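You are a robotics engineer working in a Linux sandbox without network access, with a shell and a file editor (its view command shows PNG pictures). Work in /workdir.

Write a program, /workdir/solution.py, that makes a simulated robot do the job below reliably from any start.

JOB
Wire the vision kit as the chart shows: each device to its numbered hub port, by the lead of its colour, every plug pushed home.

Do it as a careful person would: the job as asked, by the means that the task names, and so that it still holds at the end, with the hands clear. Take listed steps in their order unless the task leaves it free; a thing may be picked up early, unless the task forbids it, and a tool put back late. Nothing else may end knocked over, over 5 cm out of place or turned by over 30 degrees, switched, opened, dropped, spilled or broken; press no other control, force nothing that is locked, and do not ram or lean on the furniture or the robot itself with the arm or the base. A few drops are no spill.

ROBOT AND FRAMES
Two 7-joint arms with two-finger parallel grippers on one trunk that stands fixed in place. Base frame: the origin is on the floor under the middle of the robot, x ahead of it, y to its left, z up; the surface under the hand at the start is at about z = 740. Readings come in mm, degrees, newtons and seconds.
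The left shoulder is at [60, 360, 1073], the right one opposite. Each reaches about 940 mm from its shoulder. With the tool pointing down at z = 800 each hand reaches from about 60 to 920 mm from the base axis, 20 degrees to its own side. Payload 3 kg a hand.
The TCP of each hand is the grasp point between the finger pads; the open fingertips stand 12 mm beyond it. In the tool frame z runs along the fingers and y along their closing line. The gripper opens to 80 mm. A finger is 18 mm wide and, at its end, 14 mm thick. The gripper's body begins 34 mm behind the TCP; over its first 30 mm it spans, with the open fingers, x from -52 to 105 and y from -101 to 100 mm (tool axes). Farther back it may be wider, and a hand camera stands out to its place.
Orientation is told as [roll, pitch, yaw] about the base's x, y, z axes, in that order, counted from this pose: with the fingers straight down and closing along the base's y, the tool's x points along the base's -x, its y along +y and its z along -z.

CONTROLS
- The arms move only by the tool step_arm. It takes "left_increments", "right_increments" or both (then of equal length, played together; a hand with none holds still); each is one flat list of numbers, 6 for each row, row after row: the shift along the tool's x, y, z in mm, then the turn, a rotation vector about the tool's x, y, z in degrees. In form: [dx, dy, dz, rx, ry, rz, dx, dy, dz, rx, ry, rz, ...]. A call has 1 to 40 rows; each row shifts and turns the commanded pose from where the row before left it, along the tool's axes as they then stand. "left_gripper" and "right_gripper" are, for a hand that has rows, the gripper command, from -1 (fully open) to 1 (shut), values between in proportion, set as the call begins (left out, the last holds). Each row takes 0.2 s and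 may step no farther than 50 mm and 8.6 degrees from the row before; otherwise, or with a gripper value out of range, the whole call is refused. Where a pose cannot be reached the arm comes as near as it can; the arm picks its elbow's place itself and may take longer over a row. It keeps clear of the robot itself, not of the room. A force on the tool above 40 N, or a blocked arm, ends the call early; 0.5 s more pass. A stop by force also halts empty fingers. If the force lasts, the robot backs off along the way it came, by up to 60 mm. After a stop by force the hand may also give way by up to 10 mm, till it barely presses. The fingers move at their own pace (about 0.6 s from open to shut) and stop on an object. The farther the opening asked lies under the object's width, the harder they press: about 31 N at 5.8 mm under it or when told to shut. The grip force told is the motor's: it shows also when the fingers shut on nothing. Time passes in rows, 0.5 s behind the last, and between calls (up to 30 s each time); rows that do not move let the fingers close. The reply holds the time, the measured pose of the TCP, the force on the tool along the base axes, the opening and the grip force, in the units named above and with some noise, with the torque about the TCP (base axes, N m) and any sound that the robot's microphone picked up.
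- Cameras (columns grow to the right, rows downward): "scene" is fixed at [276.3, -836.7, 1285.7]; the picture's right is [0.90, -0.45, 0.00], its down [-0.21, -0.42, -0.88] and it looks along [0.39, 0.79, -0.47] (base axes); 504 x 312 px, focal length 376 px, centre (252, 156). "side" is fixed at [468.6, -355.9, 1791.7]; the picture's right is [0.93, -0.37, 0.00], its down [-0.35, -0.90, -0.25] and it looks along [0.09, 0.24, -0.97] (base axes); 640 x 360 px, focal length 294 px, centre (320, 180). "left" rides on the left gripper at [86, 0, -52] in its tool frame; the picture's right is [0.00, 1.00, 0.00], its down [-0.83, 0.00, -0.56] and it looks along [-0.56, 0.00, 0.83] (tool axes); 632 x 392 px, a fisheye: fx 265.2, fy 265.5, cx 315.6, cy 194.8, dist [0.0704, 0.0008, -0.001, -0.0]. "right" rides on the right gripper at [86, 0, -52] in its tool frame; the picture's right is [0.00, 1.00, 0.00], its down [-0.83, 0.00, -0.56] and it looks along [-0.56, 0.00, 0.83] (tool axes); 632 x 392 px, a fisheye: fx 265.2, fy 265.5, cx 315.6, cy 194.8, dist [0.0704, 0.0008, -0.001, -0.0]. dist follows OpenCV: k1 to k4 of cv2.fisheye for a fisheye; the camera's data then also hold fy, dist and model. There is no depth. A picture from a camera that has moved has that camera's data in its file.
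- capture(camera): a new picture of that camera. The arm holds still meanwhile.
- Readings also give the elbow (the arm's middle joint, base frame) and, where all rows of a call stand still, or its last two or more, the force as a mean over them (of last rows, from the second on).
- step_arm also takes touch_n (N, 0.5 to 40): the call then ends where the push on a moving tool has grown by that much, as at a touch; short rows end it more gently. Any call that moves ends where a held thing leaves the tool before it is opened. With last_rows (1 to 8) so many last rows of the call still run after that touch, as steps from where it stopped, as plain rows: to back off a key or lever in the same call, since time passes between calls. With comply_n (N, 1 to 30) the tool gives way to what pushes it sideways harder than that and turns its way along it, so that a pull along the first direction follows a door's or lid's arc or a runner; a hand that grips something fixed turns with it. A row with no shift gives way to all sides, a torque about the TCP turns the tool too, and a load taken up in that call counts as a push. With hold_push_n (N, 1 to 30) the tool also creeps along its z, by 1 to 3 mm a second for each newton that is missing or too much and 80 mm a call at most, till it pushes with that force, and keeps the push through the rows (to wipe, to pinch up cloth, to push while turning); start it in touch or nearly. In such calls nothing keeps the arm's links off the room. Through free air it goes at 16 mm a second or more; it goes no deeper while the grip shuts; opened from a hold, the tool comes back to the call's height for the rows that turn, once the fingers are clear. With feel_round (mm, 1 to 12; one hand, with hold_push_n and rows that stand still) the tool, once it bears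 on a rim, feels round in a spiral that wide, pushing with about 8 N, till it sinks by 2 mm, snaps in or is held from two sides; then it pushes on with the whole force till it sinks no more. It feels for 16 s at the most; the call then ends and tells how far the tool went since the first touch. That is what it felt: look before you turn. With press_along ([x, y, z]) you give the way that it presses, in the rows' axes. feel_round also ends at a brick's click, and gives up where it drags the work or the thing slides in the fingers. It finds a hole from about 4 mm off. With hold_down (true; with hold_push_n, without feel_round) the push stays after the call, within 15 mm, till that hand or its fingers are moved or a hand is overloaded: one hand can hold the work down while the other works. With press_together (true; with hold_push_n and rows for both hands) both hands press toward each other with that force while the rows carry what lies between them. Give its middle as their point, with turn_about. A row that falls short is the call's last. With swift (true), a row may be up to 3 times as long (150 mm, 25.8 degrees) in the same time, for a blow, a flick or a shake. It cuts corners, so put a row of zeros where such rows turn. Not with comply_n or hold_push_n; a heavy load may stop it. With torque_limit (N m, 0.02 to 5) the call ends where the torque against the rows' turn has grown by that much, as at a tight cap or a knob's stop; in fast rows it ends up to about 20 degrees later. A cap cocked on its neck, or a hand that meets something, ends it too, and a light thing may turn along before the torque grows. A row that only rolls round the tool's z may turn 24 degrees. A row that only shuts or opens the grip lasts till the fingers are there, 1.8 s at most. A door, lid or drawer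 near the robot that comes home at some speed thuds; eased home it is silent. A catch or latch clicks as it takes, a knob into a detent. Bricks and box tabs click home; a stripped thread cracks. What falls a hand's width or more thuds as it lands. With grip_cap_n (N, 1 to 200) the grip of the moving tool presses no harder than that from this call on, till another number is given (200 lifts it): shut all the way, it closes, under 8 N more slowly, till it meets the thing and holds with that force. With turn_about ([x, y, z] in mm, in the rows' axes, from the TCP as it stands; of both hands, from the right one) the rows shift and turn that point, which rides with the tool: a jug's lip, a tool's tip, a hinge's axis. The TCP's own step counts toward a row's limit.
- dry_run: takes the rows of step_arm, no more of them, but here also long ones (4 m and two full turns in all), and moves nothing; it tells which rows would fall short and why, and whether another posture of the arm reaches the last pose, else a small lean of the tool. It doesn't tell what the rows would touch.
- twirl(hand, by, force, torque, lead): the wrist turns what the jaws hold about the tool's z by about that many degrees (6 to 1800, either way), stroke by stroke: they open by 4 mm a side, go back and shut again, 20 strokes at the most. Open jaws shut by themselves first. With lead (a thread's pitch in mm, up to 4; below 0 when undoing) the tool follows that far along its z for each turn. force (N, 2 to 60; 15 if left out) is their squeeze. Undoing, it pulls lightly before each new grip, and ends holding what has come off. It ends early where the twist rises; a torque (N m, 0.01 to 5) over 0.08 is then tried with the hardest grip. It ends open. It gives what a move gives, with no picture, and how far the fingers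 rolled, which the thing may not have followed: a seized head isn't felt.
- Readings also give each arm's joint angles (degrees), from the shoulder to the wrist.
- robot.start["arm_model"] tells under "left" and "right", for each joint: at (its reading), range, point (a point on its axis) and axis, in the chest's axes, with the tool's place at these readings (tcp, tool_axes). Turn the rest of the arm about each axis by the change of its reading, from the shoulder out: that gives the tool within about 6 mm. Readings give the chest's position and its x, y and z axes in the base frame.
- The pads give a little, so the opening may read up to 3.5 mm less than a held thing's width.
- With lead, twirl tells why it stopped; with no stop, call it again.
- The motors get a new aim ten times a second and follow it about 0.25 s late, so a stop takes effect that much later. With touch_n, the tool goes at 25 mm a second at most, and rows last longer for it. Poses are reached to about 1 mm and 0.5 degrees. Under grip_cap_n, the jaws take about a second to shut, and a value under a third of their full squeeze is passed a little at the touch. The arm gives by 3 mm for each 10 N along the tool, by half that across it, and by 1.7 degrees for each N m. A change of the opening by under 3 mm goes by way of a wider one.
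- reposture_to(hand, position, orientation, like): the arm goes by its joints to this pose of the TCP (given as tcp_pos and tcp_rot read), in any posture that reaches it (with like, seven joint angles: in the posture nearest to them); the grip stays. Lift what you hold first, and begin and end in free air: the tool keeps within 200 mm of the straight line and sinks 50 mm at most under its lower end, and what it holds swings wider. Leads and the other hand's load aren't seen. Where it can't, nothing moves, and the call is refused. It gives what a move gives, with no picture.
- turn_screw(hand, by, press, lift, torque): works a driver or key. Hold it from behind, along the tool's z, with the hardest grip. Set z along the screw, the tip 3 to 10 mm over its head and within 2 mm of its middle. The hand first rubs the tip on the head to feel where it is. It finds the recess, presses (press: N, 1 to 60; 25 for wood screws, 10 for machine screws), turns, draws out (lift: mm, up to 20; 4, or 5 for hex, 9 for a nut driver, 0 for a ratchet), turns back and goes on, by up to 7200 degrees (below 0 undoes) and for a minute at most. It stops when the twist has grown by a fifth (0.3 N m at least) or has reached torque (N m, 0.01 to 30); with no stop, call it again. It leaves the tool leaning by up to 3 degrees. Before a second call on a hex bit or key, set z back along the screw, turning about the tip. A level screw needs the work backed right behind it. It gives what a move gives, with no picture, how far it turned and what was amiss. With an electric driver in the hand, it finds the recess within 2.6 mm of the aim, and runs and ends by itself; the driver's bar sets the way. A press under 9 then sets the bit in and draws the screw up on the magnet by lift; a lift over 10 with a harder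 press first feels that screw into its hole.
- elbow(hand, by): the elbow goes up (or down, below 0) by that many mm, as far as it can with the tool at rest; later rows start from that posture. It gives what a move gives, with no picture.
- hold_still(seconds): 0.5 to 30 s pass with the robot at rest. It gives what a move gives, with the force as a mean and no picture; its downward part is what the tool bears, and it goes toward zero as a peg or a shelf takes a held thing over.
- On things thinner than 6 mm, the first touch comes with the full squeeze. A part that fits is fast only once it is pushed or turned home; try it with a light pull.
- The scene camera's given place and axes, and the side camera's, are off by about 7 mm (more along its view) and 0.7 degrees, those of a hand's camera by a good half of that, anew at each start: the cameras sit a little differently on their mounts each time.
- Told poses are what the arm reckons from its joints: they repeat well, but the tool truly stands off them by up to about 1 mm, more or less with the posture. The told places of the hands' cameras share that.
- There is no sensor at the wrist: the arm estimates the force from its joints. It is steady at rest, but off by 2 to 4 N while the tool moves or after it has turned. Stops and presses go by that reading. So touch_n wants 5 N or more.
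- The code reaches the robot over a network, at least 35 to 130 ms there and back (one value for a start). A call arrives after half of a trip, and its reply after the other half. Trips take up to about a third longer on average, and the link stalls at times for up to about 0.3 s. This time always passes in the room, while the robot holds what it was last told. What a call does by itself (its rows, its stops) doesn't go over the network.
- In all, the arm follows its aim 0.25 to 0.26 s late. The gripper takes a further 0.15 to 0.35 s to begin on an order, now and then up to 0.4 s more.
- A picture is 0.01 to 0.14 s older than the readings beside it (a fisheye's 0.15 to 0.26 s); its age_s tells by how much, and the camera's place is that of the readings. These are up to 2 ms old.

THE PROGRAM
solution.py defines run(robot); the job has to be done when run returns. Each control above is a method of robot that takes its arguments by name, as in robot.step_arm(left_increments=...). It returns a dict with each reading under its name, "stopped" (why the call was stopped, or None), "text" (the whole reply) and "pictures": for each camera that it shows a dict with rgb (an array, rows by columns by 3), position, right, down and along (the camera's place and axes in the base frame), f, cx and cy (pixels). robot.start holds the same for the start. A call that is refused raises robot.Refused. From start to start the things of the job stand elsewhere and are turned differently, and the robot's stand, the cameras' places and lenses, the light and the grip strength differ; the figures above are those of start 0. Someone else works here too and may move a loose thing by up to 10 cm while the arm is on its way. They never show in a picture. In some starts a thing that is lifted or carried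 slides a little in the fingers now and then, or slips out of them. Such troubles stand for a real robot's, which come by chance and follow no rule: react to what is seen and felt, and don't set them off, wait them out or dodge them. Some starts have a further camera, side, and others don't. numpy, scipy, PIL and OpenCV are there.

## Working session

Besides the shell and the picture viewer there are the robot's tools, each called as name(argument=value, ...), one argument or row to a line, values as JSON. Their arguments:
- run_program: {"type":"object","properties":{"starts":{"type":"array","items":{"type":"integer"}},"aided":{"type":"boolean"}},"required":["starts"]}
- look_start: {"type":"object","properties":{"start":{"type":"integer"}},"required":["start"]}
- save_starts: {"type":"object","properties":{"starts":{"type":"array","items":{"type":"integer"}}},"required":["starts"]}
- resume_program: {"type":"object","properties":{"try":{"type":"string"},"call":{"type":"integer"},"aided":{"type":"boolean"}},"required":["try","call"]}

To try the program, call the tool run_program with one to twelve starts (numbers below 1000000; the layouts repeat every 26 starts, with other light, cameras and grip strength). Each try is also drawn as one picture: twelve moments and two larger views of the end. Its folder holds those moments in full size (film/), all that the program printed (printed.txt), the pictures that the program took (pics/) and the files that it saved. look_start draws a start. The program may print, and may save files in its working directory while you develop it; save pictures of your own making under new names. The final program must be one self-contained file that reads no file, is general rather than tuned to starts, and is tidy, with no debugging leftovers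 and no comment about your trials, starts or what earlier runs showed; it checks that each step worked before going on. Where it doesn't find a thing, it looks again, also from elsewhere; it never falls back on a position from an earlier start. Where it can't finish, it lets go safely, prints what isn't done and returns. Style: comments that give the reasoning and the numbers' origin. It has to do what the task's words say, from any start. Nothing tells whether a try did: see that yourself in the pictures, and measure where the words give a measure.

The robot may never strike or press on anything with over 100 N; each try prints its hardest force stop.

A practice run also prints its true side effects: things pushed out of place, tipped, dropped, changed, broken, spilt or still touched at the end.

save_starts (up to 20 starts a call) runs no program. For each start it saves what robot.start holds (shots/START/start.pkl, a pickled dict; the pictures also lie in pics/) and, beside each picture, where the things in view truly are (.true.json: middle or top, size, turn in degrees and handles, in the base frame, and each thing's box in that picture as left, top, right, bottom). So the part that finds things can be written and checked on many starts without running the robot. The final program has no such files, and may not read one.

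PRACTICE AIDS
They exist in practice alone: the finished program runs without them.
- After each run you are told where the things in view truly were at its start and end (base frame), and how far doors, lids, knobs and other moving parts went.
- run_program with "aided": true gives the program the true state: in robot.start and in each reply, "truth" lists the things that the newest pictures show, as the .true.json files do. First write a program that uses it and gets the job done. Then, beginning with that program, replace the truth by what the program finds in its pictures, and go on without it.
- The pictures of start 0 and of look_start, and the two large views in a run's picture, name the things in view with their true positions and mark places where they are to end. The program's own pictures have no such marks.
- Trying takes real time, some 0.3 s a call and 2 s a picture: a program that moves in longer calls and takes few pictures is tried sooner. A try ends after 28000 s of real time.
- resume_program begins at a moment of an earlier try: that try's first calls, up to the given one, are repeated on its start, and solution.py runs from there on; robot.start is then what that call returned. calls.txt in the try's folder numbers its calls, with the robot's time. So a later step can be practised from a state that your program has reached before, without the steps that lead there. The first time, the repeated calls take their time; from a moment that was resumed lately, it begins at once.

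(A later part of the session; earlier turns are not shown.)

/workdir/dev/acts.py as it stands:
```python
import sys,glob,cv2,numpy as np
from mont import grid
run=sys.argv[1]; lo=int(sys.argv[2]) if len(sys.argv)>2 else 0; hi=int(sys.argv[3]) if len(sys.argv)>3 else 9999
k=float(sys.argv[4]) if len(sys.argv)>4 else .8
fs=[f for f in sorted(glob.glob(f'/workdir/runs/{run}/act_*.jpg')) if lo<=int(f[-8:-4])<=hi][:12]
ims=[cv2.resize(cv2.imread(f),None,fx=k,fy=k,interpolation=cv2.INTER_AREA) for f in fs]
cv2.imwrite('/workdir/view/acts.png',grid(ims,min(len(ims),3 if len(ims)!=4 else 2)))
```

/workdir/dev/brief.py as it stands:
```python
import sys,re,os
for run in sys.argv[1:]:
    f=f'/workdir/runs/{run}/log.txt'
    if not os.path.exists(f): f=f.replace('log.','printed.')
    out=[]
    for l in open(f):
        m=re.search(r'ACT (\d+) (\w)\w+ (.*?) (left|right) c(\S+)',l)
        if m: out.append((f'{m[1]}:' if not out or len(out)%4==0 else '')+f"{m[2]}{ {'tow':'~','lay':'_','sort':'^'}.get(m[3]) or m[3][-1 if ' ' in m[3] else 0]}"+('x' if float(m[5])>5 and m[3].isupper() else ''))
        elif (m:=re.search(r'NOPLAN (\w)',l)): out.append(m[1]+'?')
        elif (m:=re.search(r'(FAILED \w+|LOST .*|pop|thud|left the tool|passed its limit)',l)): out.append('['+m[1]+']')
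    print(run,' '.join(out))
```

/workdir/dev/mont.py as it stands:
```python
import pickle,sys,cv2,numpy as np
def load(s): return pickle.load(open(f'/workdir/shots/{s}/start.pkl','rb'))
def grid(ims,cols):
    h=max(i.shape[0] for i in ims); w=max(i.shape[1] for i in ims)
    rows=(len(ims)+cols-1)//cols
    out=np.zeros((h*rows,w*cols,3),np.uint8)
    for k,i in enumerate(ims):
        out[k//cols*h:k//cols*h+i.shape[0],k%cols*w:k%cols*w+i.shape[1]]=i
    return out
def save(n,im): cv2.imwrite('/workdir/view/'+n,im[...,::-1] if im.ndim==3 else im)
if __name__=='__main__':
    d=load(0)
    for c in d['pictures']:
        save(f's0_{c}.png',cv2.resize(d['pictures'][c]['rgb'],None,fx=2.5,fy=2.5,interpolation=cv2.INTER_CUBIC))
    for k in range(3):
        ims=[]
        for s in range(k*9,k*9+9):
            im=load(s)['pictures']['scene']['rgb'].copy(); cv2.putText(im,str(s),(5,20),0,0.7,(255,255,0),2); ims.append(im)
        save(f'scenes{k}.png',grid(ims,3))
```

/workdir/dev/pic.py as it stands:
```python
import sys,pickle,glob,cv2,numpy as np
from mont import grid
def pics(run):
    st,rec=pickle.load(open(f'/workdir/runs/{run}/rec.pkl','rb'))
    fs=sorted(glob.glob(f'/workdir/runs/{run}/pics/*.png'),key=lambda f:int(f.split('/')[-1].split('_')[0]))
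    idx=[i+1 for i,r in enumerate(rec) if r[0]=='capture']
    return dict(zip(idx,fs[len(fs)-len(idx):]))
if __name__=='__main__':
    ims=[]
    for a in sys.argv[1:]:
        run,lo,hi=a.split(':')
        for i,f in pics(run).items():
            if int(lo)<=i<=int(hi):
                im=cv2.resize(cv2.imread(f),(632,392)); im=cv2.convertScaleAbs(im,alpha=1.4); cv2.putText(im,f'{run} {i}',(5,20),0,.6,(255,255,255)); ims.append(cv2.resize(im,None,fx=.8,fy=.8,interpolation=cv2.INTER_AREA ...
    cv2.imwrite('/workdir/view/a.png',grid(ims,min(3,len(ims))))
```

run_program(
  starts=[26001,26964,27931,28894,29857,30823,31786,32751,33714,34677,35641,36605],
  aided=true,
)

```text
start 26001: the program ran to its end; ended at 877 s after 539 calls; force stops 0; side effects: none; picture: runs/031_start26001/film.png
truly, at the start (base frame, mm): yellow lead middle [661.0, 75.0, 743.0]; yellow plug middle [691.0, 180.0, 746.0], turned -14.0 degrees; yellow plug middle [738.0, 169.0, 746.0], turned -14.0 degrees; red lead middle [571.0, 343.0, 743.0]; red plug middle [674.0, 401.0, 746.0], turned -72.0 degrees; red plug middle [689.0, 355.0, 746.0], turned -72.0 degrees; white lead middle [638.0, -36.0, 743.0]; white plug middle [703.0, 62.0, 746.0], turned -45.0 degrees; white plug middle [737.0, 28.0, 746.0], turned -45.0 degrees; green lead middle [560.0, 112.0, 743.0]; green plug middle [605.0, 221.0, 746.0], turned -34.0 degrees; green plug middle [645.0, 193.0, 746.0], turned -34.0 degrees; purple lead middle [607.0, -298.0, 743.0]; purple plug middle [699.0, -224.0, 746.0], turned -63.0 degrees; purple plug middle [721.0, -267.0, 746.0], turned -63.0 degrees; blue lead middle [621.0, -192.0, 743.0]
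truly, at the end (base frame, mm): yellow lead middle [685.0, 265.0, 765.0]; yellow plug middle [776.0, 390.0, 785.0], turned -90.0 degrees; yellow plug middle [776.0, 135.0, 785.0], turned -90.0 degrees; red lead middle [679.0, 186.0, 765.0]; red plug middle [776.0, 305.0, 785.0], turned -90.0 degrees; red plug middle [776.0, 67.0, 785.0], turned -90.0 degrees; white lead middle [672.0, 121.0, 763.0]; white plug middle [776.0, 220.0, 785.0], turned -89.0 degrees; white plug middle [776.0, 33.0, 785.0], turned -90.0 degrees; green lead middle [677.0, -14.0, 763.0]; green plug middle [776.0, 101.0, 785.0], turned -90.0 degrees; green plug middle [776.0, -120.0, 785.0], turned -90.0 degrees; purple lead middle [674.0, -101.0, 764.0]; purple plug middle [776.0, -1.0, 785.0], turned -90.0 degrees; purple plug middle [776.0, -205.0, 785.0], turned -90.0 degrees; blue lead middle [683.0, -161.0, 768.0]
All twelve plugs are home as the chart shows.

start 26964: the program ran to its end; ended at 844 s after 493 calls; force stops 0; side effects: none; picture: runs/031_start26964/film.png
truly, at the start (base frame, mm): yellow lead middle [646.0, 43.0, 743.0]; yellow plug middle [698.0, 146.0, 746.0], turned -34.0 degrees; yellow plug middle [738.0, 119.0, 746.0], turned -35.0 degrees; red lead middle [574.0, 259.0, 743.0]; red plug middle [583.0, 377.0, 746.0], turned -16.0 degrees; red plug middle [629.0, 363.0, 746.0], turned -16.0 degrees; white lead middle [630.0, -63.0, 743.0]; white plug middle [686.0, 41.0, 746.0], turned -40.0 degrees; white plug middle [723.0, 10.0, 746.0], turned -40.0 degrees; green lead middle [663.0, 179.0, 743.0]; green plug middle [742.0, 268.0, 746.0], turned -53.0 degrees; green plug middle [770.0, 229.0, 747.0], turned -53.0 degrees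; purple lead middle [605.0, -279.0, 743.0]; purple plug middle [695.0, -202.0, 746.0], turned -60.0 degrees; purple plug middle [716.0, -243.0, 746.0], turned -63.0 degrees; blue lead middle [665.0, -175.0, 743.0]
truly, at the end (base frame, mm): yellow lead middle [684.0, 263.0, 766.0]; yellow plug middle [776.0, 390.0, 785.0], turned -89.0 degrees; yellow plug middle [775.0, 135.0, 786.0], turned -90.0 degrees; red lead middle [680.0, 185.0, 765.0]; red plug middle [776.0, 305.0, 785.0], turned -90.0 degrees; red plug middle [775.0, 67.0, 786.0], turned -90.0 degrees; white lead middle [672.0, 124.0, 762.0]; white plug middle [776.0, 220.0, 785.0], turned -90.0 degrees; white plug middle [776.0, 33.0, 785.0], turned -90.0 degrees; green lead middle [677.0, -10.0, 761.0]; green plug middle [776.0, 101.0, 785.0], turned -90.0 degrees; green plug middle [776.0, -120.0, 785.0], turned -90.0 degrees; purple lead middle [674.0, -103.0, 763.0]; purple plug middle [776.0, -1.0, 785.0], turned -90.0 degrees; purple plug middle [776.0, -205.0, 785.0], turned -90.0 degrees; blue lead middle [683.0, -161.0, 767.0]
All twelve plugs are home as the chart shows.

start 27931: the program ran to its end; ended at 673 s after 402 calls; force stops 0; side effects: none; picture: runs/031_start27931/film.png
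truly, at the start (base frame, mm): yellow lead middle [606.0, 7.0, 743.0]; yellow plug middle [697.0, 82.0, 746.0], turned -62.0 degrees; yellow plug middle [719.0, 39.0, 746.0], turned -62.0 degrees; red lead middle [506.0, 278.0, 739.0]; red plug middle [615.0, 323.0, 746.0], turned -80.0 degrees; red plug middle [623.0, 275.0, 746.0], turned -80.0 degrees; white lead middle [624.0, -125.0, 743.0]; white plug middle [708.0, -42.0, 746.0], turned -57.0 degrees; white plug middle [734.0, -82.0, 746.0], turned -57.0 degrees; green lead middle [640.0, 84.0, 743.0]; green plug middle [705.0, 170.0, 746.0], turned -31.0 degrees; green plug middle [745.0, 144.0, 746.0], turned -31.0 degrees; purple lead middle [601.0, -374.0, 743.0]; purple plug middle [698.0, -307.0, 746.0], turned -67.0 degrees; purple plug middle [717.0, -352.0, 746.0], turned -67.0 degrees; blue lead middle [656.0, -288.0, 743.0]
truly, at the end (base frame, mm): yellow lead middle [684.0, 161.0, 765.0]; yellow plug middle [776.0, 290.0, 785.0], turned -90.0 degrees; yellow plug middle [776.0, 35.0, 785.0], turned -90.0 degrees; red lead middle [680.0, 85.0, 764.0]; red plug middle [776.0, 205.0, 785.0], turned -90.0 degrees; red plug middle [776.0, -33.0, 785.0], turned -90.0 degrees; white lead middle [672.0, 22.0, 761.0]; white plug middle [776.0, 120.0, 785.0], turned -89.0 degrees; white plug middle [776.0, -67.0, 785.0], turned -90.0 degrees; green lead middle [679.0, -101.0, 762.0]; green plug middle [776.0, 1.0, 785.0], turned -90.0 degrees; green plug middle [776.0, -220.0, 785.0], turned -90.0 degrees; purple lead middle [674.0, -203.0, 763.0]; purple plug middle [776.0, -101.0, 785.0], turned -90.0 degrees; purple plug middle [775.0, -305.0, 786.0], turned -90.0 degrees; blue lead middle [683.0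, -260.0, 768.0]
All twelve plugs are home as the chart shows.

start 28894: the program ran to its end; ended at 739 s after 456 calls; force stops 0; side effects: none; picture: runs/031_start28894/film.png
truly, at the start (base frame, mm): yellow lead middle [649.0, -5.0, 743.0]; yellow plug middle [720.0, 89.0, 746.0], turned -49.0 degrees; yellow plug middle [751.0, 53.0, 746.0], turned -49.0 degrees; red lead middle [591.0, 283.0, 743.0]; red plug middle [683.0, 357.0, 746.0], turned -63.0 degrees; red plug middle [705.0, 314.0, 746.0], turned -63.0 degrees; white lead middle [610.0, -164.0, 743.0]; white plug middle [678.0, -67.0, 746.0], turned -47.0 degrees; white plug middle [711.0, -102.0, 746.0], turned -47.0 degrees; green lead middle [653.0, 135.0, 743.0]; green plug middle [732.0, 223.0, 746.0], turned -54.0 degrees; green plug middle [761.0, 184.0, 746.0], turned -54.0 degrees; purple lead middle [631.0, -328.0, 744.0]; purple plug middle [746.0, -290.0, 746.0], turned -79.0 degrees; purple plug middle [741.0, -322.0, 746.0], turned -74.0 degrees; blue lead middle [623.0, -283.0, 744.0]
truly, at the end (base frame, mm): yellow lead middle [684.0, 161.0, 765.0]; yellow plug middle [776.0, 290.0, 785.0], turned -90.0 degrees; yellow plug middle [776.0, 35.0, 785.0], turned -90.0 degrees; red lead middle [680.0, 85.0, 764.0]; red plug middle [776.0, 205.0, 785.0], turned -90.0 degrees; red plug middle [776.0, -33.0, 785.0], turned -90.0 degrees; white lead middle [672.0, 22.0, 761.0]; white plug middle [776.0, 120.0, 785.0], turned -90.0 degrees; white plug middle [776.0, -67.0, 785.0], turned -90.0 degrees; green lead middle [677.0, -112.0, 762.0]; green plug middle [776.0, 1.0, 785.0], turned -89.0 degrees; green plug middle [776.0, -220.0, 785.0],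 turned -90.0 degrees; purple lead middle [674.0, -202.0, 763.0]; purple plug middle [776.0, -101.0, 785.0], turned -90.0 degrees; purple plug middle [776.0, -305.0, 785.0], turned -90.0 degrees; blue lead middle [683.0, -260.0, 768.0]
All twelve plugs are home as the chart shows.

start 29857: the program ran to its end; ended at 685 s after 426 calls; force stops 0; side effects: none; picture: runs/031_start29857/film.png
truly, at the start (base frame, mm): yellow lead middle [606.0, 86.0, 743.0]; yellow plug middle [693.0, 165.0, 746.0], turned -60.0 degrees; yellow plug middle [717.0, 123.0, 746.0], turned -60.0 degrees; red lead middle [477.0, 340.0, 731.0]; red plug middle [583.0, 389.0, 747.0], turned -77.0 degrees; red plug middle [593.0, 342.0, 747.0], turned -77.0 degrees; white lead middle [621.0, -31.0, 743.0]; white plug middle [702.0, 55.0, 746.0], turned -55.0 degrees; white plug middle [729.0, 16.0, 746.0], turned -55.0 degrees; green lead middle [648.0, 174.0, 743.0]; green plug middle [730.0, 257.0, 746.0], turned -52.0 degrees; green plug middle [759.0, 219.0, 746.0], turned -52.0 degrees; purple lead middle [649.0, -328.0, 743.0]; purple plug middle [723.0, -237.0, 746.0], turned -51.0 degrees; purple plug middle [753.0, -274.0, 746.0], turned -51.0 degrees; blue lead middle [602.0, -141.0, 743.0]
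truly, at the end (base frame, mm): yellow lead middle [684.0, 261.0, 765.0]; yellow plug middle [776.0, 390.0, 785.0], turned -90.0 degrees; yellow plug middle [776.0, 135.0, 785.0], turned -90.0 degrees; red lead middle [680.0, 184.0, 765.0]; red plug middle [776.0, 305.0, 785.0], turned -90.0 degrees; red plug middle [776.0, 67.0, 785.0], turned -90.0 degrees; white lead middle [672.0, 124.0, 762.0]; white plug middle [776.0, 220.0, 785.0], turned -90.0 degrees; white plug middle [776.0, 33.0, 785.0], turned -90.0 degrees; green lead middle [678.0, -6.0, 762.0]; green plug middle [775.0, 101.0, 786.0], turned -90.0 degrees; green plug middle [776.0, -120.0, 785.0], turned -90.0 degrees; purple lead middle [675.0, -100.0, 762.0]; purple plug middle [776.0, -1.0, 785.0], turned -90.0 degrees; purple plug middle [776.0, -205.0, 785.0], turned -90.0 degrees; blue lead middle [683.0, -160.0, 767.0]
All twelve plugs are home as the chart shows.

start 30823: the program ran to its end; ended at 701 s after 422 calls; force stops 0; side effects: none; picture: runs/031_start30823/film.png
truly, at the start (base frame, mm): yellow lead middle [628.0, -4.0, 743.0]; yellow plug middle [720.0, 70.0, 746.0], turned -63.0 degrees; yellow plug middle [742.0, 28.0, 746.0], turned -63.0 degrees; red lead middle [684.0, 228.0, 743.0]; red plug middle [699.0, 346.0, 746.0], turned -19.0 degrees; red plug middle [744.0, 330.0, 746.0], turned -19.0 degrees; white lead middle [612.0, -154.0, 743.0]; white plug middle [687.0, -63.0, 746.0], turned -51.0 degrees; white plug middle [717.0, -100.0, 746.0], turned -51.0 degrees; green lead middle [570.0, 112.0, 743.0]; green plug middle [668.0, 177.0, 746.0], turned -68.0 degrees; green plug middle [686.0, 132.0, 746.0], turned -68.0 degrees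; purple lead middle [688.0, -457.0, 743.0]; purple plug middle [723.0, -344.0, 746.0], turned -29.0 degrees; purple plug middle [765.0, -368.0, 746.0], turned -29.0 degrees; blue lead middle [615.0, -274.0, 743.0]
truly, at the end (base frame, mm): yellow lead middle [684.0, 161.0, 766.0]; yellow plug middle [776.0, 290.0, 785.0], turned -89.0 degrees; yellow plug middle [776.0, 35.0, 785.0], turned -90.0 degrees; red lead middle [679.0, 83.0, 765.0]; red plug middle [776.0, 205.0, 785.0], turned -90.0 degrees; red plug middle [776.0, -33.0, 785.0], turned -90.0 degrees; white lead middle [672.0, 26.0, 763.0]; white plug middle [776.0, 120.0, 785.0], turned -90.0 degrees; white plug middle [776.0, -67.0, 785.0], turned -90.0 degrees; green lead middle [677.0, -109.0, 762.0]; green plug middle [776.0, 1.0, 785.0], turned -90.0 degrees; green plug middle [776.0, -220.0, 785.0], turned -90.0 degrees; purple lead middle [675.0, -200.0, 762.0]; purple plug middle [776.0, -101.0, 785.0], turned -90.0 degrees; purple plug middle [776.0, -305.0, 785.0], turned -90.0 degrees; blue lead middle [683.0, -260.0, 767.0]
All twelve plugs are home as the chart shows.

start 31786: the program ran to its end; ended at 813 s after 490 calls; force stops 0; side effects: none; picture: runs/031_start31786/film.png
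truly, at the start (base frame, mm): yellow lead middle [638.0, -19.0, 743.0]; yellow plug middle [698.0, 82.0, 746.0], turned -42.0 degrees; yellow plug middle [734.0, 49.0, 746.0], turned -42.0 degrees; red lead middle [655.0, 191.0, 743.0]; red plug middle [693.0, 304.0, 746.0], turned -30.0 degrees; red plug middle [733.0, 277.0, 746.0], turned -30.0 degrees; white lead middle [602.0, -122.0, 743.0]; white plug middle [697.0, -52.0, 746.0], turned -63.0 degrees; white plug middle [717.0, -95.0, 746.0], turned -66.0 degrees; green lead middle [654.0, 105.0, 744.0]; green plug middle [729.0, 192.0, 746.0], turned -51.0 degrees; green plug middle [751.0, 172.0, 746.0], turned -47.0 degrees; purple lead middle [671.0, -427.0, 744.0]; purple plug middle [682.0, -309.0, 747.0], turned -17.0 degrees; purple plug middle [740.0, -328.0, 746.0], turned -24.0 degrees; blue lead middle [670.0, -329.0, 743.0]
truly, at the end (base frame, mm): yellow lead middle [684.0, 161.0, 766.0]; yellow plug middle [776.0, 290.0, 785.0], turned -90.0 degrees; yellow plug middle [776.0, 35.0, 785.0], turned -90.0 degrees; red lead middle [679.0, 85.0, 765.0]; red plug middle [776.0, 205.0, 785.0], turned -90.0 degrees; red plug middle [776.0, -33.0, 785.0], turned -90.0 degrees; white lead middle [672.0, 27.0, 762.0]; white plug middle [776.0, 120.0, 785.0], turned -90.0 degrees; white plug middle [776.0, -67.0, 785.0], turned -90.0 degrees; green lead middle [677.0, -110.0, 762.0]; green plug middle [776.0, 1.0, 785.0], turned -90.0 degrees; green plug middle [776.0, -220.0, 785.0], turned -90.0 degrees; purple lead middle [674.0, -200.0, 762.0]; purple plug middle [776.0, -101.0, 785.0], turned -90.0 degrees; purple plug middle [776.0, -305.0, 785.0], turned -90.0 degrees; blue lead middle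 [684.0, -261.0, 766.0]
All twelve plugs are home as the chart shows.

start 32751: the program ran to its end; ended at 728 s after 435 calls; force stops 0; side effects: none; picture: runs/031_start32751/film.png
truly, at the start (base frame, mm): yellow lead middle [641.0, 16.0, 743.0]; yellow plug middle [726.0, 99.0, 746.0], turned -58.0 degrees; yellow plug middle [751.0, 58.0, 746.0], turned -58.0 degrees; red lead middle [521.0, 165.0, 737.0]; red plug middle [602.0, 237.0, 746.0], turned -46.0 degrees; red plug middle [635.0, 202.0, 746.0], turned -47.0 degrees; white lead middle [653.0, -181.0, 743.0]; white plug middle [678.0, -66.0, 746.0], turned -24.0 degrees; white plug middle [722.0, -85.0, 746.0], turned -24.0 degrees; green lead middle [471.0, 99.0, 729.0]; green plug middle [578.0, 143.0, 747.0], turned -80.0 degrees; green plug middle [587.0, 96.0, 747.0], turned -80.0 degrees; purple lead middle [643.0, -416.0, 743.0]; purple plug middle [732.0, -339.0, 746.0], turned -61.0 degrees; purple plug middle [756.0, -381.0, 746.0], turned -61.0 degrees; blue lead middle [688.0, -307.0, 743.0]
truly, at the end (base frame, mm): yellow lead middle [683.0, 162.0, 766.0]; yellow plug middle [776.0, 290.0, 785.0], turned -90.0 degrees; yellow plug middle [776.0, 35.0, 785.0], turned -90.0 degrees; red lead middle [680.0, 91.0, 767.0]; red plug middle [776.0, 205.0, 785.0], turned -90.0 degrees; red plug middle [776.0, -33.0, 785.0], turned -90.0 degrees; white lead middle [672.0, 22.0, 762.0]; white plug middle [775.0, 120.0, 786.0], turned -90.0 degrees; white plug middle [776.0, -67.0, 785.0], turned -90.0 degrees; green lead middle [677.0, -109.0, 762.0]; green plug middle [775.0, 1.0, 786.0], turned -90.0 degrees; green plug middle [776.0, -220.0, 785.0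], turned -90.0 degrees; purple lead middle [674.0, -202.0, 763.0]; purple plug middle [776.0, -101.0, 785.0], turned -90.0 degrees; purple plug middle [776.0, -305.0, 785.0], turned -90.0 degrees; blue lead middle [683.0, -256.0, 769.0]
All twelve plugs are home as the chart shows.

start 33714: the program ran to its end; ended at 675 s after 422 calls; force stops 0; side effects: none; picture: runs/031_start33714/film.png
truly, at the start (base frame, mm): yellow lead middle [637.0, 119.0, 743.0]; yellow plug middle [723.0, 202.0, 746.0], turned -60.0 degrees; yellow plug middle [747.0, 160.0, 746.0], turned -60.0 degrees; red lead middle [632.0, 349.0, 743.0]; red plug middle [724.0, 423.0, 746.0], turned -63.0 degrees; red plug middle [746.0, 381.0, 746.0], turned -63.0 degrees; white lead middle [632.0, -88.0, 743.0]; white plug middle [662.0, 24.0, 746.0], turned -23.0 degrees; white plug middle [706.0, 6.0, 746.0], turned -23.0 degrees; green lead middle [502.0, 80.0, 739.0]; green plug middle [564.0, 180.0, 746.0], turned -44.0 degrees; green plug middle [599.0, 147.0, 746.0], turned -44.0 degrees; purple lead middle [613.0, -298.0, 743.0]; purple plug middle [705.0, -224.0, 746.0], turned -63.0 degrees; purple plug middle [726.0, -267.0, 746.0], turned -63.0 degrees; blue lead middle [612.0, -206.0, 743.0]
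truly, at the end (base frame, mm): yellow lead middle [683.0, 260.0, 765.0]; yellow plug middle [776.0, 390.0, 785.0], turned -90.0 degrees; yellow plug middle [776.0, 135.0, 785.0], turned -90.0 degrees; red lead middle [679.0, 185.0, 765.0]; red plug middle [776.0, 305.0, 785.0], turned -90.0 degrees; red plug middle [776.0, 67.0, 785.0], turned -90.0 degrees; white lead middle [672.0, 127.0, 762.0]; white plug middle [776.0, 220.0, 785.0], turned -90.0 degrees; white plug middle [776.0, 33.0, 785.0], turned -90.0 degrees; green lead middle [677.0, -10.0, 762.0]; green plug middle [776.0, 101.0, 785.0], turned -89.0 degrees; green plug middle [776.0, -120.0, 785.0], turned -90.0 degrees; purple lead middle [674.0, -102.0, 763.0]; purple plug middle [776.0, -1.0, 785.0], turned -90.0 degrees; purple plug middle [776.0, -205.0, 785.0], turned -90.0 degrees; blue lead middle [683.0, -161.0, 767.0]
All twelve plugs are home as the chart shows.

start 34677: the program ran to its end; ended at 646 s after 398 calls; force stops 0; side effects: none; picture: runs/031_start34677/film.png
truly, at the start (base frame, mm): yellow lead middle [629.0, 54.0, 743.0]; yellow plug middle [678.0, 162.0, 746.0], turned -36.0 degrees; yellow plug middle [717.0, 134.0, 746.0], turned -36.0 degrees; red lead middle [532.0, 326.0, 742.0]; red plug middle [608.0, 417.0, 746.0], turned -52.0 degrees; red plug middle [638.0, 379.0, 746.0], turned -52.0 degrees; white lead middle [601.0, -40.0, 744.0]; white plug middle [683.0, 42.0, 747.0], turned -56.0 degrees; white plug middle [711.0, 5.0, 746.0], turned -58.0 degrees; green lead middle [631.0, 166.0, 743.0]; green plug middle [701.0, 258.0, 746.0], turned -43.0 degrees; green plug middle [736.0, 225.0, 746.0], turned -43.0 degrees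; purple lead middle [651.0, -339.0, 743.0]; purple plug middle [687.0, -226.0, 746.0], turned -30.0 degrees; purple plug middle [729.0, -250.0, 746.0], turned -30.0 degrees; blue lead middle [633.0, -180.0, 743.0]
truly, at the end (base frame, mm): yellow lead middle [683.0, 261.0, 768.0]; yellow plug middle [776.0, 390.0, 785.0], turned -90.0 degrees; yellow plug middle [776.0, 135.0, 785.0], turned -90.0 degrees; red lead middle [679.0, 185.0, 767.0]; red plug middle [776.0, 305.0, 785.0], turned -90.0 degrees; red plug middle [776.0, 67.0, 785.0], turned -90.0 degrees; white lead middle [671.0, 125.0, 764.0]; white plug middle [776.0, 220.0, 785.0], turned -90.0 degrees; white plug middle [776.0, 33.0, 785.0], turned 155.0 degrees; green lead middle [678.0, -6.0, 762.0]; green plug middle [776.0, 101.0, 785.0], turned -90.0 degrees; green plug middle [776.0, -120.0, 785.0], turned -90.0 degrees; purple lead middle [675.0, -100.0, 762.0]; purple plug middle [776.0, -1.0, 785.0], turned -90.0 degrees; purple plug middle [776.0, -205.0, 785.0], turned -90.0 degrees; blue lead middle [684.0, -161.0, 767.0]
All twelve plugs are home as the chart shows.

start 35641: the program ran to its end; ended at 688 s after 427 calls; force stops 0; side effects: none; picture: runs/031_start35641/film.png
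truly, at the start (base frame, mm): yellow lead middle [627.0, -40.0, 743.0]; yellow plug middle [698.0, 55.0, 746.0], turned -47.0 degrees; yellow plug middle [729.0, 17.0, 746.0], turned -49.0 degrees; red lead middle [634.0, 263.0, 743.0]; red plug middle [747.0, 299.0, 746.0], turned -84.0 degrees; red plug middle [752.0, 252.0, 746.0], turned -84.0 degrees; white lead middle [634.0, -171.0, 757.0]; white plug middle [704.0, -79.0, 747.0], turned -129.0 degrees; white plug middle [724.0, -103.0, 746.0], turned 6.0 degrees; green lead middle [600.0, 101.0, 743.0]; green plug middle [682.0, 186.0, 746.0], turned -56.0 degrees; green plug middle [709.0, 146.0, 746.0], turned -56.0 degrees; purple lead middle [669.0, -422.0, 743.0]; purple plug middle [676.0, -304.0, 746.0], turned -15.0 degrees; purple plug middle [723.0, -316.0, 746.0], turned -15.0 degrees; blue lead middle [665.0, -279.0, 743.0]
truly, at the end (base frame, mm): yellow lead middle [684.0, 161.0, 765.0]; yellow plug middle [776.0, 290.0, 785.0], turned -89.0 degrees; yellow plug middle [776.0, 35.0, 785.0], turned -90.0 degrees; red lead middle [680.0, 86.0, 762.0]; red plug middle [776.0, 205.0, 785.0], turned -90.0 degrees; red plug middle [776.0, -33.0, 784.0], turned -90.0 degrees; white lead middle [688.0, 0.0, 772.0]; white plug middle [776.0, -67.0, 785.0], turned -90.0 degrees; white plug middle [775.0, 120.0, 784.0], turned 91.0 degrees; green lead middle [681.0, -95.0, 761.0]; green plug middle [776.0, 1.0, 785.0], turned -90.0 degrees; green plug middle [776.0, -220.0, 785.0], turned -91.0 degrees; purple lead middle [674.0, -203.0, 763.0]; purple plug middle [776.0, -101.0, 785.0], turned -90.0 degrees; purple plug middle [776.0, -305.0, 785.0], turned -90.0 degrees; blue lead middle [685.0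, -255.0, 770.0]
All twelve plugs are home as the chart shows.

start 36605: the program ran to its end; ended at 675 s after 399 calls; force stops 0; side effects: none; picture: runs/031_start36605/film.png
truly, at the start (base frame, mm): yellow lead middle [616.0, -10.0, 743.0]; yellow plug middle [717.0, 51.0, 746.0], turned -71.0 degrees; yellow plug middle [733.0, 6.0, 746.0], turned -71.0 degrees; red lead middle [551.0, 212.0, 743.0]; red plug middle [643.0, 287.0, 746.0], turned -62.0 degrees; red plug middle [665.0, 245.0, 746.0], turned -62.0 degrees; white lead middle [599.0, -200.0, 743.0]; white plug middle [675.0, -111.0, 746.0], turned -52.0 degrees; white plug middle [705.0, -149.0, 746.0], turned -52.0 degrees; green lead middle [673.0, 17.0, 748.0]; green plug middle [695.0, 130.0, 746.0], turned -23.0 degrees; green plug middle [739.0, 112.0, 746.0], turned -23.0 degrees; purple lead middle [665.0, -479.0, 743.0]; purple plug middle [719.0, -374.0, 746.0], turned -39.0 degrees; purple plug middle [756.0, -404.0, 746.0], turned -39.0 degrees; blue lead middle [633.0, -365.0, 743.0]
truly, at the end (base frame, mm): yellow lead middle [684.0, 111.0, 765.0]; yellow plug middle [776.0, 240.0, 785.0], turned -90.0 degrees; yellow plug middle [776.0, -15.0, 785.0], turned -90.0 degrees; red lead middle [679.0, 35.0, 765.0]; red plug middle [776.0, 155.0, 785.0], turned -90.0 degrees; red plug middle [776.0, -83.0, 785.0], turned -90.0 degrees; white lead middle [672.0, -28.0, 762.0]; white plug middle [776.0, 70.0, 785.0], turned -90.0 degrees; white plug middle [776.0, -117.0, 785.0], turned -90.0 degrees; green lead middle [677.0, -160.0, 764.0]; green plug middle [776.0, -49.0, 785.0], turned -90.0 degrees; green plug middle [776.0, -270.0, 785.0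], turned -90.0 degrees; purple lead middle [674.0, -251.0, 762.0]; purple plug middle [776.0, -151.0, 785.0], turned -90.0 degrees; purple plug middle [776.0, -355.0, 785.0], turned -90.0 degrees; blue lead middle [683.0, -309.0, 769.0]
All twelve plugs are home as the chart shows.
```

```bash
cd /workdir/dev && cp -r src src_031 && python3 brief.py $(cd ../runs; ls -d 031_*); grep -c "HOOKED" ../runs/031_*/log.txt | tr '\n' ' '; echo; grep "UNDER\|HOOKED\|  ! \|LOST\|REFUSED\|blocked" ../runs/031_*/log.txt | cut -c9-200; grep -h real ../runs/031_*/log.txt
```

```text
031_start26001 55:b^ y^ y? b? 122:gO g2 w^ [pop] [LOST OUTFEED] g!x [pop] gO 323:w4 wI r3 rC 404:p5 pE b6 bB 478:y1 yA
031_start26964 55:b^ b? y^ y? 118:g^ g^ g^ g^ 213:gO g2 w4 wI 305:r3 rC p5 pE 386:y1 yA b6 bB
031_start27931 55:b^ b? y^ y? 119:gO g2 w4 wI 211:r3 rC p5 pE 294:y1 yA b6 bB
031_start28894 55:b^ b? y^ y? 119:g~ gO g~ g~ 202:g2 w4 wI r3 293:rC p5 pE b6 372:bB y1 yA
031_start29857 55:b^ y^ y? b? 121:gO g2x w4 wI 211:r3 r~ rC p5 299:pE b6 bB y1 385:yA
031_start30823 55:b^ y^ y? b? 121:gOx g2x w^ w4 213:wI r3x rC p5 301:pE b6 bB y1 381:yA
031_start31786 55:b^ b? y^ y? 124:g^ g2 gO w^ 213:w^ w4 wI r3 298:r_ rC p5 pE 381:y1 yA b6 bB
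031_start32751 55:b^ b? y^ y? 119:gO g~ g2 w4x 213:wI p5 p_ pE 290:r3 rC b6 bB 371:y1 yA
031_start33714 55:b^ b? y^ y? 118:gO g2 w4x wI 214:r3 r_ rC p5 294:pE b6 bB y1 380:yA
031_start34677 55:b^ b? y^ y? 118:gO g2 w4 wI 203:r3 rC p5 pE 291:y1 yA b6 bB
031_start35641 55:b^ y^ y? b? 121:gO g2 wI w~ 220:w4 r3 rC p5 300:pE b6 bB y1 386:yA
031_start36605 55:b^ b? y^ y? 118:gO g2 w4 wI 208:r3 rC p5 pE 290:b6 bB y1 yA
../runs/031_start26001/log.txt:0 ../runs/031_start26964/log.txt:0 ../runs/031_start27931/log.txt:0 ../runs/031_start28894/log.txt:0 ../runs/031_start29857/log.txt:0 ../runs/031_start30823/log.txt:0 ../runs/031_start31786/log.txt:0 ../runs/031_start32751/log.txt:0 ../runs/031_start33714/log.txt:0 ../runs/031_start34677/log.txt:0 ../runs/031_start35641/log.txt:0 ../runs/031_start36605/log.txt:0 
031_start26001/log.txt:[173 296s]    ! step_arm pop 
031_start26001/log.txt:[199 336s] LOST OUTFEED
031_start26001/log.txt:[284 452s]    ! step_arm pop 
031_start26001/log.txt:[531 861s] REFUSED reposture_to it found no way there; nothing moved
031_start27931/log.txt:[394 656s] REFUSED reposture_to it found no way there; nothing moved
031_start29857/log.txt:[418 670s] REFUSED reposture_to it found no way there; nothing moved
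031_start31786/log.txt:[482 798s] REFUSED reposture_to it found no way there; nothing moved
031_start33714/log.txt:[414 660s] REFUSED reposture_to it found no way there; nothing moved
031_start35641/log.txt:[419 673s] REFUSED reposture_to it found no way there; nothing moved
[539 877s] real 1024.68 cpu 92.52
[493 844s] real 990.05 cpu 96.64
[402 673s] real 783.49 cpu 55.85
[456 739s] real 851.45 cpu 67.87
[426 685s] real 816.03 cpu 66.26
[422 701s] real 829.73 cpu 66.18
[490 813s] real 937.9 cpu 84.68
[435 728s] real 829.07 cpu 68.63
[422 675s] real 785.21 cpu 63.48
[398 646s] real 756.74 cpu 54.49
[427 688s] real 803.75 cpu 59.86
[399 675s] real 749.39 cpu 52.15
```

```bash
cd /workdir/dev && sed -n '/^\[118 /,/^\[22[0-9] /p' ../runs/031_start26964/log.txt | grep -v "hover\|down" | cut -c1-260; python3 acts.py 031_start26964 118 240 0.8
```

```text
[118 186s]     green [(0.93, -18, 179, 6, 37, 2), (1.0, -47, 218, 6, 37, 1)] [185, 205]
[118 186s]       sort 34 -56.63
[118 186s]       sort 34 123.37
[118 186s]     plans [(0.0, 'OUTFEED', False), (9.7, 'HUB 2', True)] [(15.4, 'lay', 217), (7.8, 'tow', 178), (7.3, 'sort', 178), (7.8, 'sort', 217)]
[118 186s] ACT 118 green sort right c7.3 [-178.2   72.8   13.4] yaw -15 tilt 0 open 18.0 -> [-255.  -255.    13.4] -57 z 260.0
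[124 204s]     grip 3.1 31.6 [0.1 0.5 0.2] [-0.6  1.5  0.1]
[126 215s]     carried 2.9
[132 222s] order ['green', 'white', 'red', 'purple', 'yellow', 'blue']
[138 228s]     green [(1.0, -131, -86, 6, 59, 1), (1.0, -79, -210, 7, 26, -1)] [165, 170]
[144 234s]     green [(1.0, -79, -210, 6, 26, 0), (1.0, -131, -86, 7, 58, 0)] [215, 195]
[144 234s]       sort 34 123.37
[144 234s]       sort 34 -56.63
[144 234s]     plans [(0.1, 'HUB 2', False), (3.7, 'OUTFEED', True)] [(9.3, 'lay', -210), (14.2, 'tow', -86), (7.3, 'sort', -86), (7.3, 'sort', -210)]
[144 234s] ACT 144 green sort right c7.3 [-262.3 -253.2   13.4] yaw -52 tilt 0 open 18.0 -> [-255.  -255.    13.4] -57 z 260.0
[149 251s]     grip 3.1 32.1 [-0.2  0.1  0. ] [-1.4  0.1  0.5]
[151 263s]     carried 3.1
[157 270s] order ['green', 'white', 'red', 'purple', 'yellow', 'blue']
[163 276s]     green [(1.0, -104, -118, 7, 49, 1), (1.0, -82, -206, 7, 33, 1)] [170, 180]
[163 276s]       sort 31 123.37
[163 276s]       sort 33 -56.63
[163 276s]     plans [(0.0, 'HUB 2', False), (3.8, 'OUTFEED', True)] [(10.0, 'lay', -206), (14.0, 'tow', -117), (13.3, 'tow', -206), (8.0, 'sort', -117), (7.4, 'sort', -206)]
[163 276s] ACT 163 green sort right c7.4 [-256.1 -261.3   13.4] yaw -43 tilt 0 open 18.0 -> [-255.  -255.    13.4] -57 z 265.0
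[168 293s]     grip 3.1 31.9 [-0.   0.7  0. ] [ 1.3  0.9 -1.3]
[170 304s]     carried 3.1
[176 312s] order ['green', 'white', 'red', 'purple', 'yellow', 'blue']
[182 318s]     green [(1.0, -101, -117, 6, 46, 0), (1.0, -84, -213, 7, 33, 0)] [175, 175]
[188 323s]     green [(1.0, -84, -214, 6, 33, 1), (1.0, -102, -117, 6, 46, 1)] [360, 185]
[188 323s]       sort 33 123.37
[188 323s]       sort 30 -56.63
[188 323s]     plans [(0.6, 'HUB 2', False), (3.7, 'OUTFEED', True)] [(9.8, 'lay', -214), (14.4, 'tow', -117), (15.7, 'tow', -214), (8.1, 'sort', -117), (9.0, 'sort', -214)]
[188 323s] ACT 188 green sort right c8.1 [-260.7 -214.7   13.4] yaw 40 tilt 0 open 18.0 -> [-255.  -255.    13.4] 123 z 265.0
[193 341s]     grip 3.1 31.4 [-0.1  0.1  0.4] [-0.8 -0.1  0.6]
[195 352s]     carried 3.1
[201 359s] order ['green', 'white', 'red', 'purple', 'yellow', 'blue']
[207 366s]     green [(0.89, -134, -136, 7, 33, -1), (1.0, -90, -139, 6, 47, 1)] [360, 360]
[213 373s]     green [(0.89, -133, -136, 6, 32, -3), (1.0, -89, -139, 5, 47, 2)] [205, 360]
[213 373s]     plans [(0.0, 'HUB 2', False), (3.7, 'OUTFEED', True)] [(4.4, 'OUTFEED', -138)]
[213 373s] ACT 213 green OUTFEED left c4.4 [ -94.8 -145.3   16.2] yaw 23 tilt 28 open 36.08 -> [ -40.5 -170.    54.7] 0 z 440.0
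[219 386s]     grip 12.1 32.1 [-0.6  0.1  0.2] [ 0.  -1.9  3.3]
[224 404s]     push [-0.1 -0.1  0.6] 12.1 [-1.9 -2.3  1.4] [[6.8, -0.4, 0.4]]
```

View /workdir/view/acts.png

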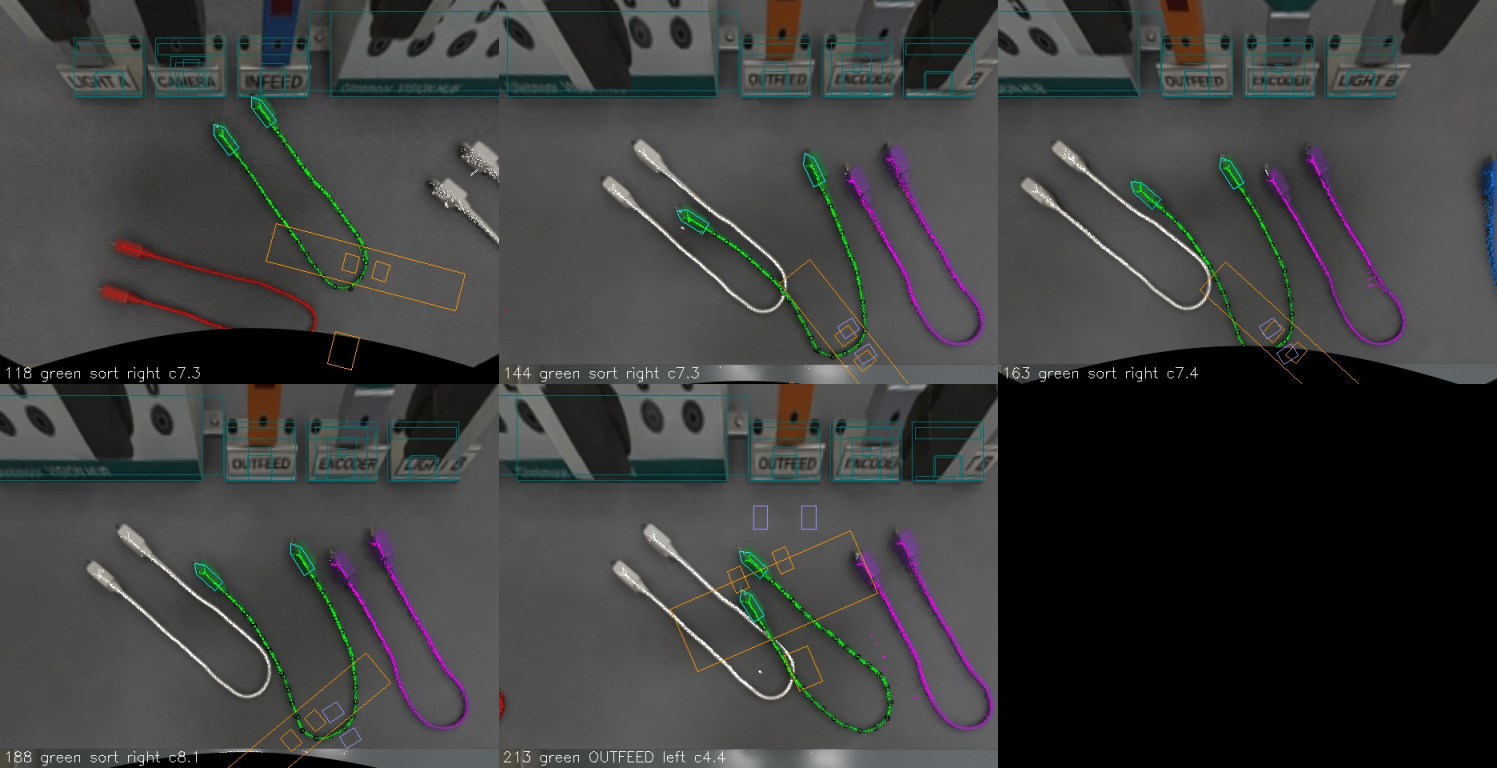

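```bash
cd /workdir/dev && sed -n '/^\[16[0-9] /,/^\[33[0-9] /p' ../runs/031_start26001/log.txt | grep -v "hover\|down" | cut -c1-260; python3 acts.py 031_start26001 120 330 0.8; python3 pic.py 031_start26001:166:182
```

```text
[166 268s]     white [(0.13, 150, 304, 33, 32, 12), (0.1, 153, 308, 29, -146, -6), (0.15, 79, 222, 66, -176, -48), (0.78, 72, 211, 78, -157, -20), (1.0, -20, 3, 8, 51, -2), (0.91, -26, 56, 8, 43, 0)] [220, 195, 5]
[166 268s]       sort 24 -123.37
[166 268s]     plans [(0.0, 'INFEED', False), (2.8, 'HUB 4', True)] [(12.2, 'tow', 2), (10.9, 'sort', 2)]
[166 268s] ACT 166 white sort left c10.9 [-126.4  -91.    13.4] yaw 43 tilt 0 open 26.75 -> [-255.   255.    13.4] -98 z 310.0
[172 288s]     grip 2.9 40.9 [-0.   0.2  0.1] [ 0.6 -0.6 -0.7]
[173 296s]    ! step_arm pop 
[174 301s]     carried 2.6
[186 316s]     yellow [(1.0, -78, 582, 7, 22, 2), (1.0, -52, 499, 7, 22, 0)] [360, 230]
[186 316s]     red [(1.0, -118, 350, 6, 20, 0), (1.0, -125, 297, 6, 17, 0)] [130, 125]
[186 316s]     white [(0.9, -190, 128, 14, -55, 5), (0.96, -108, 142, 7, -50, 0)] [210, 105]
[186 316s]     purple [] []
[186 316s]     blue [] []
[192 322s]     yellow [(0.69, -52, 500, 7, 19, 1), (0.37, -129, 426, 79, -98, 23), (0.36, -84, 566, 15, 20, 0), (0.7, -52, 500, 7, 21, 1), (-1.06, -204, 185, 190, -167, -2)] [115]
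[192 322s]     red [(1.0, -125, 297, 7, 17, 0), (1.0, -119, 350, 7, 20, 1)] [140, 155]
[192 322s]     white [(-0.06, 182, 329, 1, 125, 13), (0.08, 191, 329, 4, 18, 45), (0.93, -108, 143, 7, -50, 0), (-0.75, -223, 107, 181, -40, -49), (0.96, -200, 123, 58, -53, -17)] [5, 195]
[192 322s]     purple [(0.48, -90, -275, 7, 29, 0), (0.42, -69, -317, 7, 25, -1), (0.41, -69, -317, 6, 25, 0), (0.48, -91, -275, 7, 29, 0), (0.47, -91, -275, 7, 29, 0)] []
[192 322s]     blue [] []
[199 336s]     fills OUTFEED 1.0 0.0
[199 336s] LOST OUTFEED
[199 336s]     yellow [] []
[199 336s]     red [(0.61, -126, 298, 6, 17, 1), (0.61, -126, 298, 6, 17, 1)] [35]
[199 336s]     white [(0.93, -192, 130, 7, -56, 0), (0.93, -109, 145, 7, -45, -2), (0.92, -109, 145, 7, -45, -3)] [130, 70]
[199 336s]     green [(0.31, -29, 51, 40, -174, -21), (0.2, 9, 74, 1, 165, -40)] []
[199 336s]     purple [(1.0, -90, -276, 6, 30, 0), (0.96, -69, -318, 6, 28, 0)] [215, 185]
[199 336s]     blue [(0.58, -48, -525, 6, -6, 2), (-0.36, -121, -453, 67, 163, 8), (-0.36, -121, -452, 67, 163, 8)] [100]
[205 344s]     yellow [] []
[205 344s]     red [] []
[205 344s]     white [(-0.07, -103, 143, 7, -48, 0)] []
[205 344s]     green [(-0.36, -14, 58, 42, 110, -25), (0.09, 29, 110, 15, 34, -4), (0.16, -24, 55, 45, 151, 1), (0.21, -19, 67, 35, 174, -21), (0.22, -17, 70, 34, 172, -21)] []
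[205 344s]     purple [(1.0, -70, -317, 7, 27, -1), (1.0, -91, -275, 8, 30, 0)] [190, 210]
[205 344s]     blue [(0.8, -75, -589, 7, 1, 1), (1.0, -48, -524, 7, -7, 1)] [190, 360]
[211 358s]     grip 12.1 41.4 [-0.1 -0.5  0. ] [ 1.9 -1.5  0. ]
[212 360s] PRESSED HUB 2 [ 1.5 -0.3  0.1] [-22.7   5.    4.9]
[214 364s] order ['green', 'white', 'red', 'purple', 'blue', 'yellow']
[222 374s]     green [(0.12, 35, 94, 10, 49, -23), (0.25, -15, 52, 45, 176, -2), (-0.28, 17, 113, 6, 1, 1), (0.28, -17, 52, 45, 176, -2), (0.45, -21, 52, 45, 175, -1), (0.8, -12, 52, 45, -3, 2)] []
[228 380s]     green [(0.2, 4, 89, 11, 145, -23), (0.3, 6, 70, 5, 165, -42), (0.68, -14, 51, 46, -5, 11)] []
[234 387s]     green [(0.47, -13, 51, 45, -3, 2), (-0.27, -15, 53, 44, 132, -22), (-0.1, -15, 51, 45, 178, -2), (-0.11, -19, 54, 43, 130, -26)] []
[240 394s]     green [(0.3, 32, 83, 15, -14, 13), (-0.06, 24, 81, 16, 2, 0), (0.33, 29, 64, 17, -16, 35), (-0.16, 19, 61, 22, -12, 25), (0.38, 26, 63, 18, -37, 47)] []
[246 401s]     green [(0.54, -16, 48, 46, -15, 10), (-0.09, -18, 49, 45, 166, -8), (0.52, -15, 50, 45, -16, 10), (0.2, -7, 57, 41, -93, 28), (0.05, -28, 49, 44, 148, -29)] []
[253 411s]     green [(-0.81, -2, 32, 8, -92, -52), (0.5, -18, 51, 44, -178, -13)] []
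[259 417s]     green [(0.07, 4, 39, 21, -167, -42), (0.17, -50, 52, 45, -173, -1)] []
[265 424s]     green [(0.35, -18, 50, 45, -174, -2)] []
[271 430s]     green [(0.73, -36, 75, 61, 20, 14), (0.14, -5, 43, 40, 22, 14), (-0.46, -39, 42, 27, -163, -36)] [5]
[277 437s]     green [(-0.08, -21, 50, 41, -88, -55), (0.48, -18, 51, 45, -179, -8)] []
[277 437s]     plans [] [(16.0, 'HUB 2!', 51)]
[277 437s] ACT 277 green HUB 2! right c16.0 [-21.3  50.7  54.4] yaw 0 tilt 24 open 20.0 -> [-38.3  50.7  54.4] 0 z 170.0
[283 450s]     grip 12.2 41.2 [ 0.  -0.3 -0.7] [ 1.6 -1.5 -3. ]
[284 452s]    ! step_arm pop 
[289 472s]     push [0.3 0.4 0.1] 12.2 [-0.3 -2.3 -2.1] [[6.7, 0.3, 0.5]]
[291 474s] order ['green', 'white', 'red', 'purple', 'blue', 'yellow']
[298 481s]     green [(0.96, -155, -95, 7, -42, 1), (-0.25, -6, 59, 39, 88, -38), (0.23, -14, 52, 44, 166, -12), (-0.17, -7, 57, 39, 87, -43), (0.34, -16, 52, 45, 177, -2)] [360]
[304 488s]     green [(-1.0, -31, 77, 41, -175, 29), (0.04, 24, 84, 15, -12, 10), (0.46, 38, 72, 5, -13, 28), (1.0, -155, -96, 6, -42, 1), (0.04, 24, 84, 15, -12, 9), (0.77, -13, 52, 44, -2, 3), (0.28, 5, 69, 10, 123, -40)] [360]
[304 488s]     plans [(0.0, 'OUTFEED', False)] [(16.0, 'HUB 2!', 51), (0.1, 'OUTFEED', -95)]
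[304 488s] ACT 304 green OUTFEED right c0.1 [-161.   -89.8   16.1] yaw -30 tilt 25 open 31.04 -> [ -38.5 -170.    54.6] 0 z 80.0
[309 497s]     grip 12.0 41.0 [ 0.3  0.3 -0.1] [0.5 0.5 1.4]
[313 506s]     push [-1.4  0.   0.2] 12.0 [-0.7  0.7  1.8] [[6.4, 0.1, 0.5]]
[315 509s] order ['white', 'red', 'purple', 'blue', 'yellow']
[323 518s]     white [(1.0, -107, 143, 7, -49, 0), (0.98, -190, 128, 7, -57, 1)] [360, 360]
[323 518s]     plans [(0.0, 'HUB 4', False), (10.0, 'INFEED', True)] [(0.2, 'HUB 4', 127)]
[323 518s] ACT 323 white HUB 4 left c0.2 [-194.9  134.8   16.1] yaw -45 tilt 25 open 31.04 -> [-38.5 -17.   54.6] 0 z 200.0
[329 528s]     grip 12.1 41.5 [ 0.3 -0.2 -0.8] [ 0.3 -0.1 -1.6]
[333 545s]     push [-0.9 -0.2 -0.5] 12.0 [-1.8  1.7 -0.8] [[6.4, -0.5, 0.6]]
```

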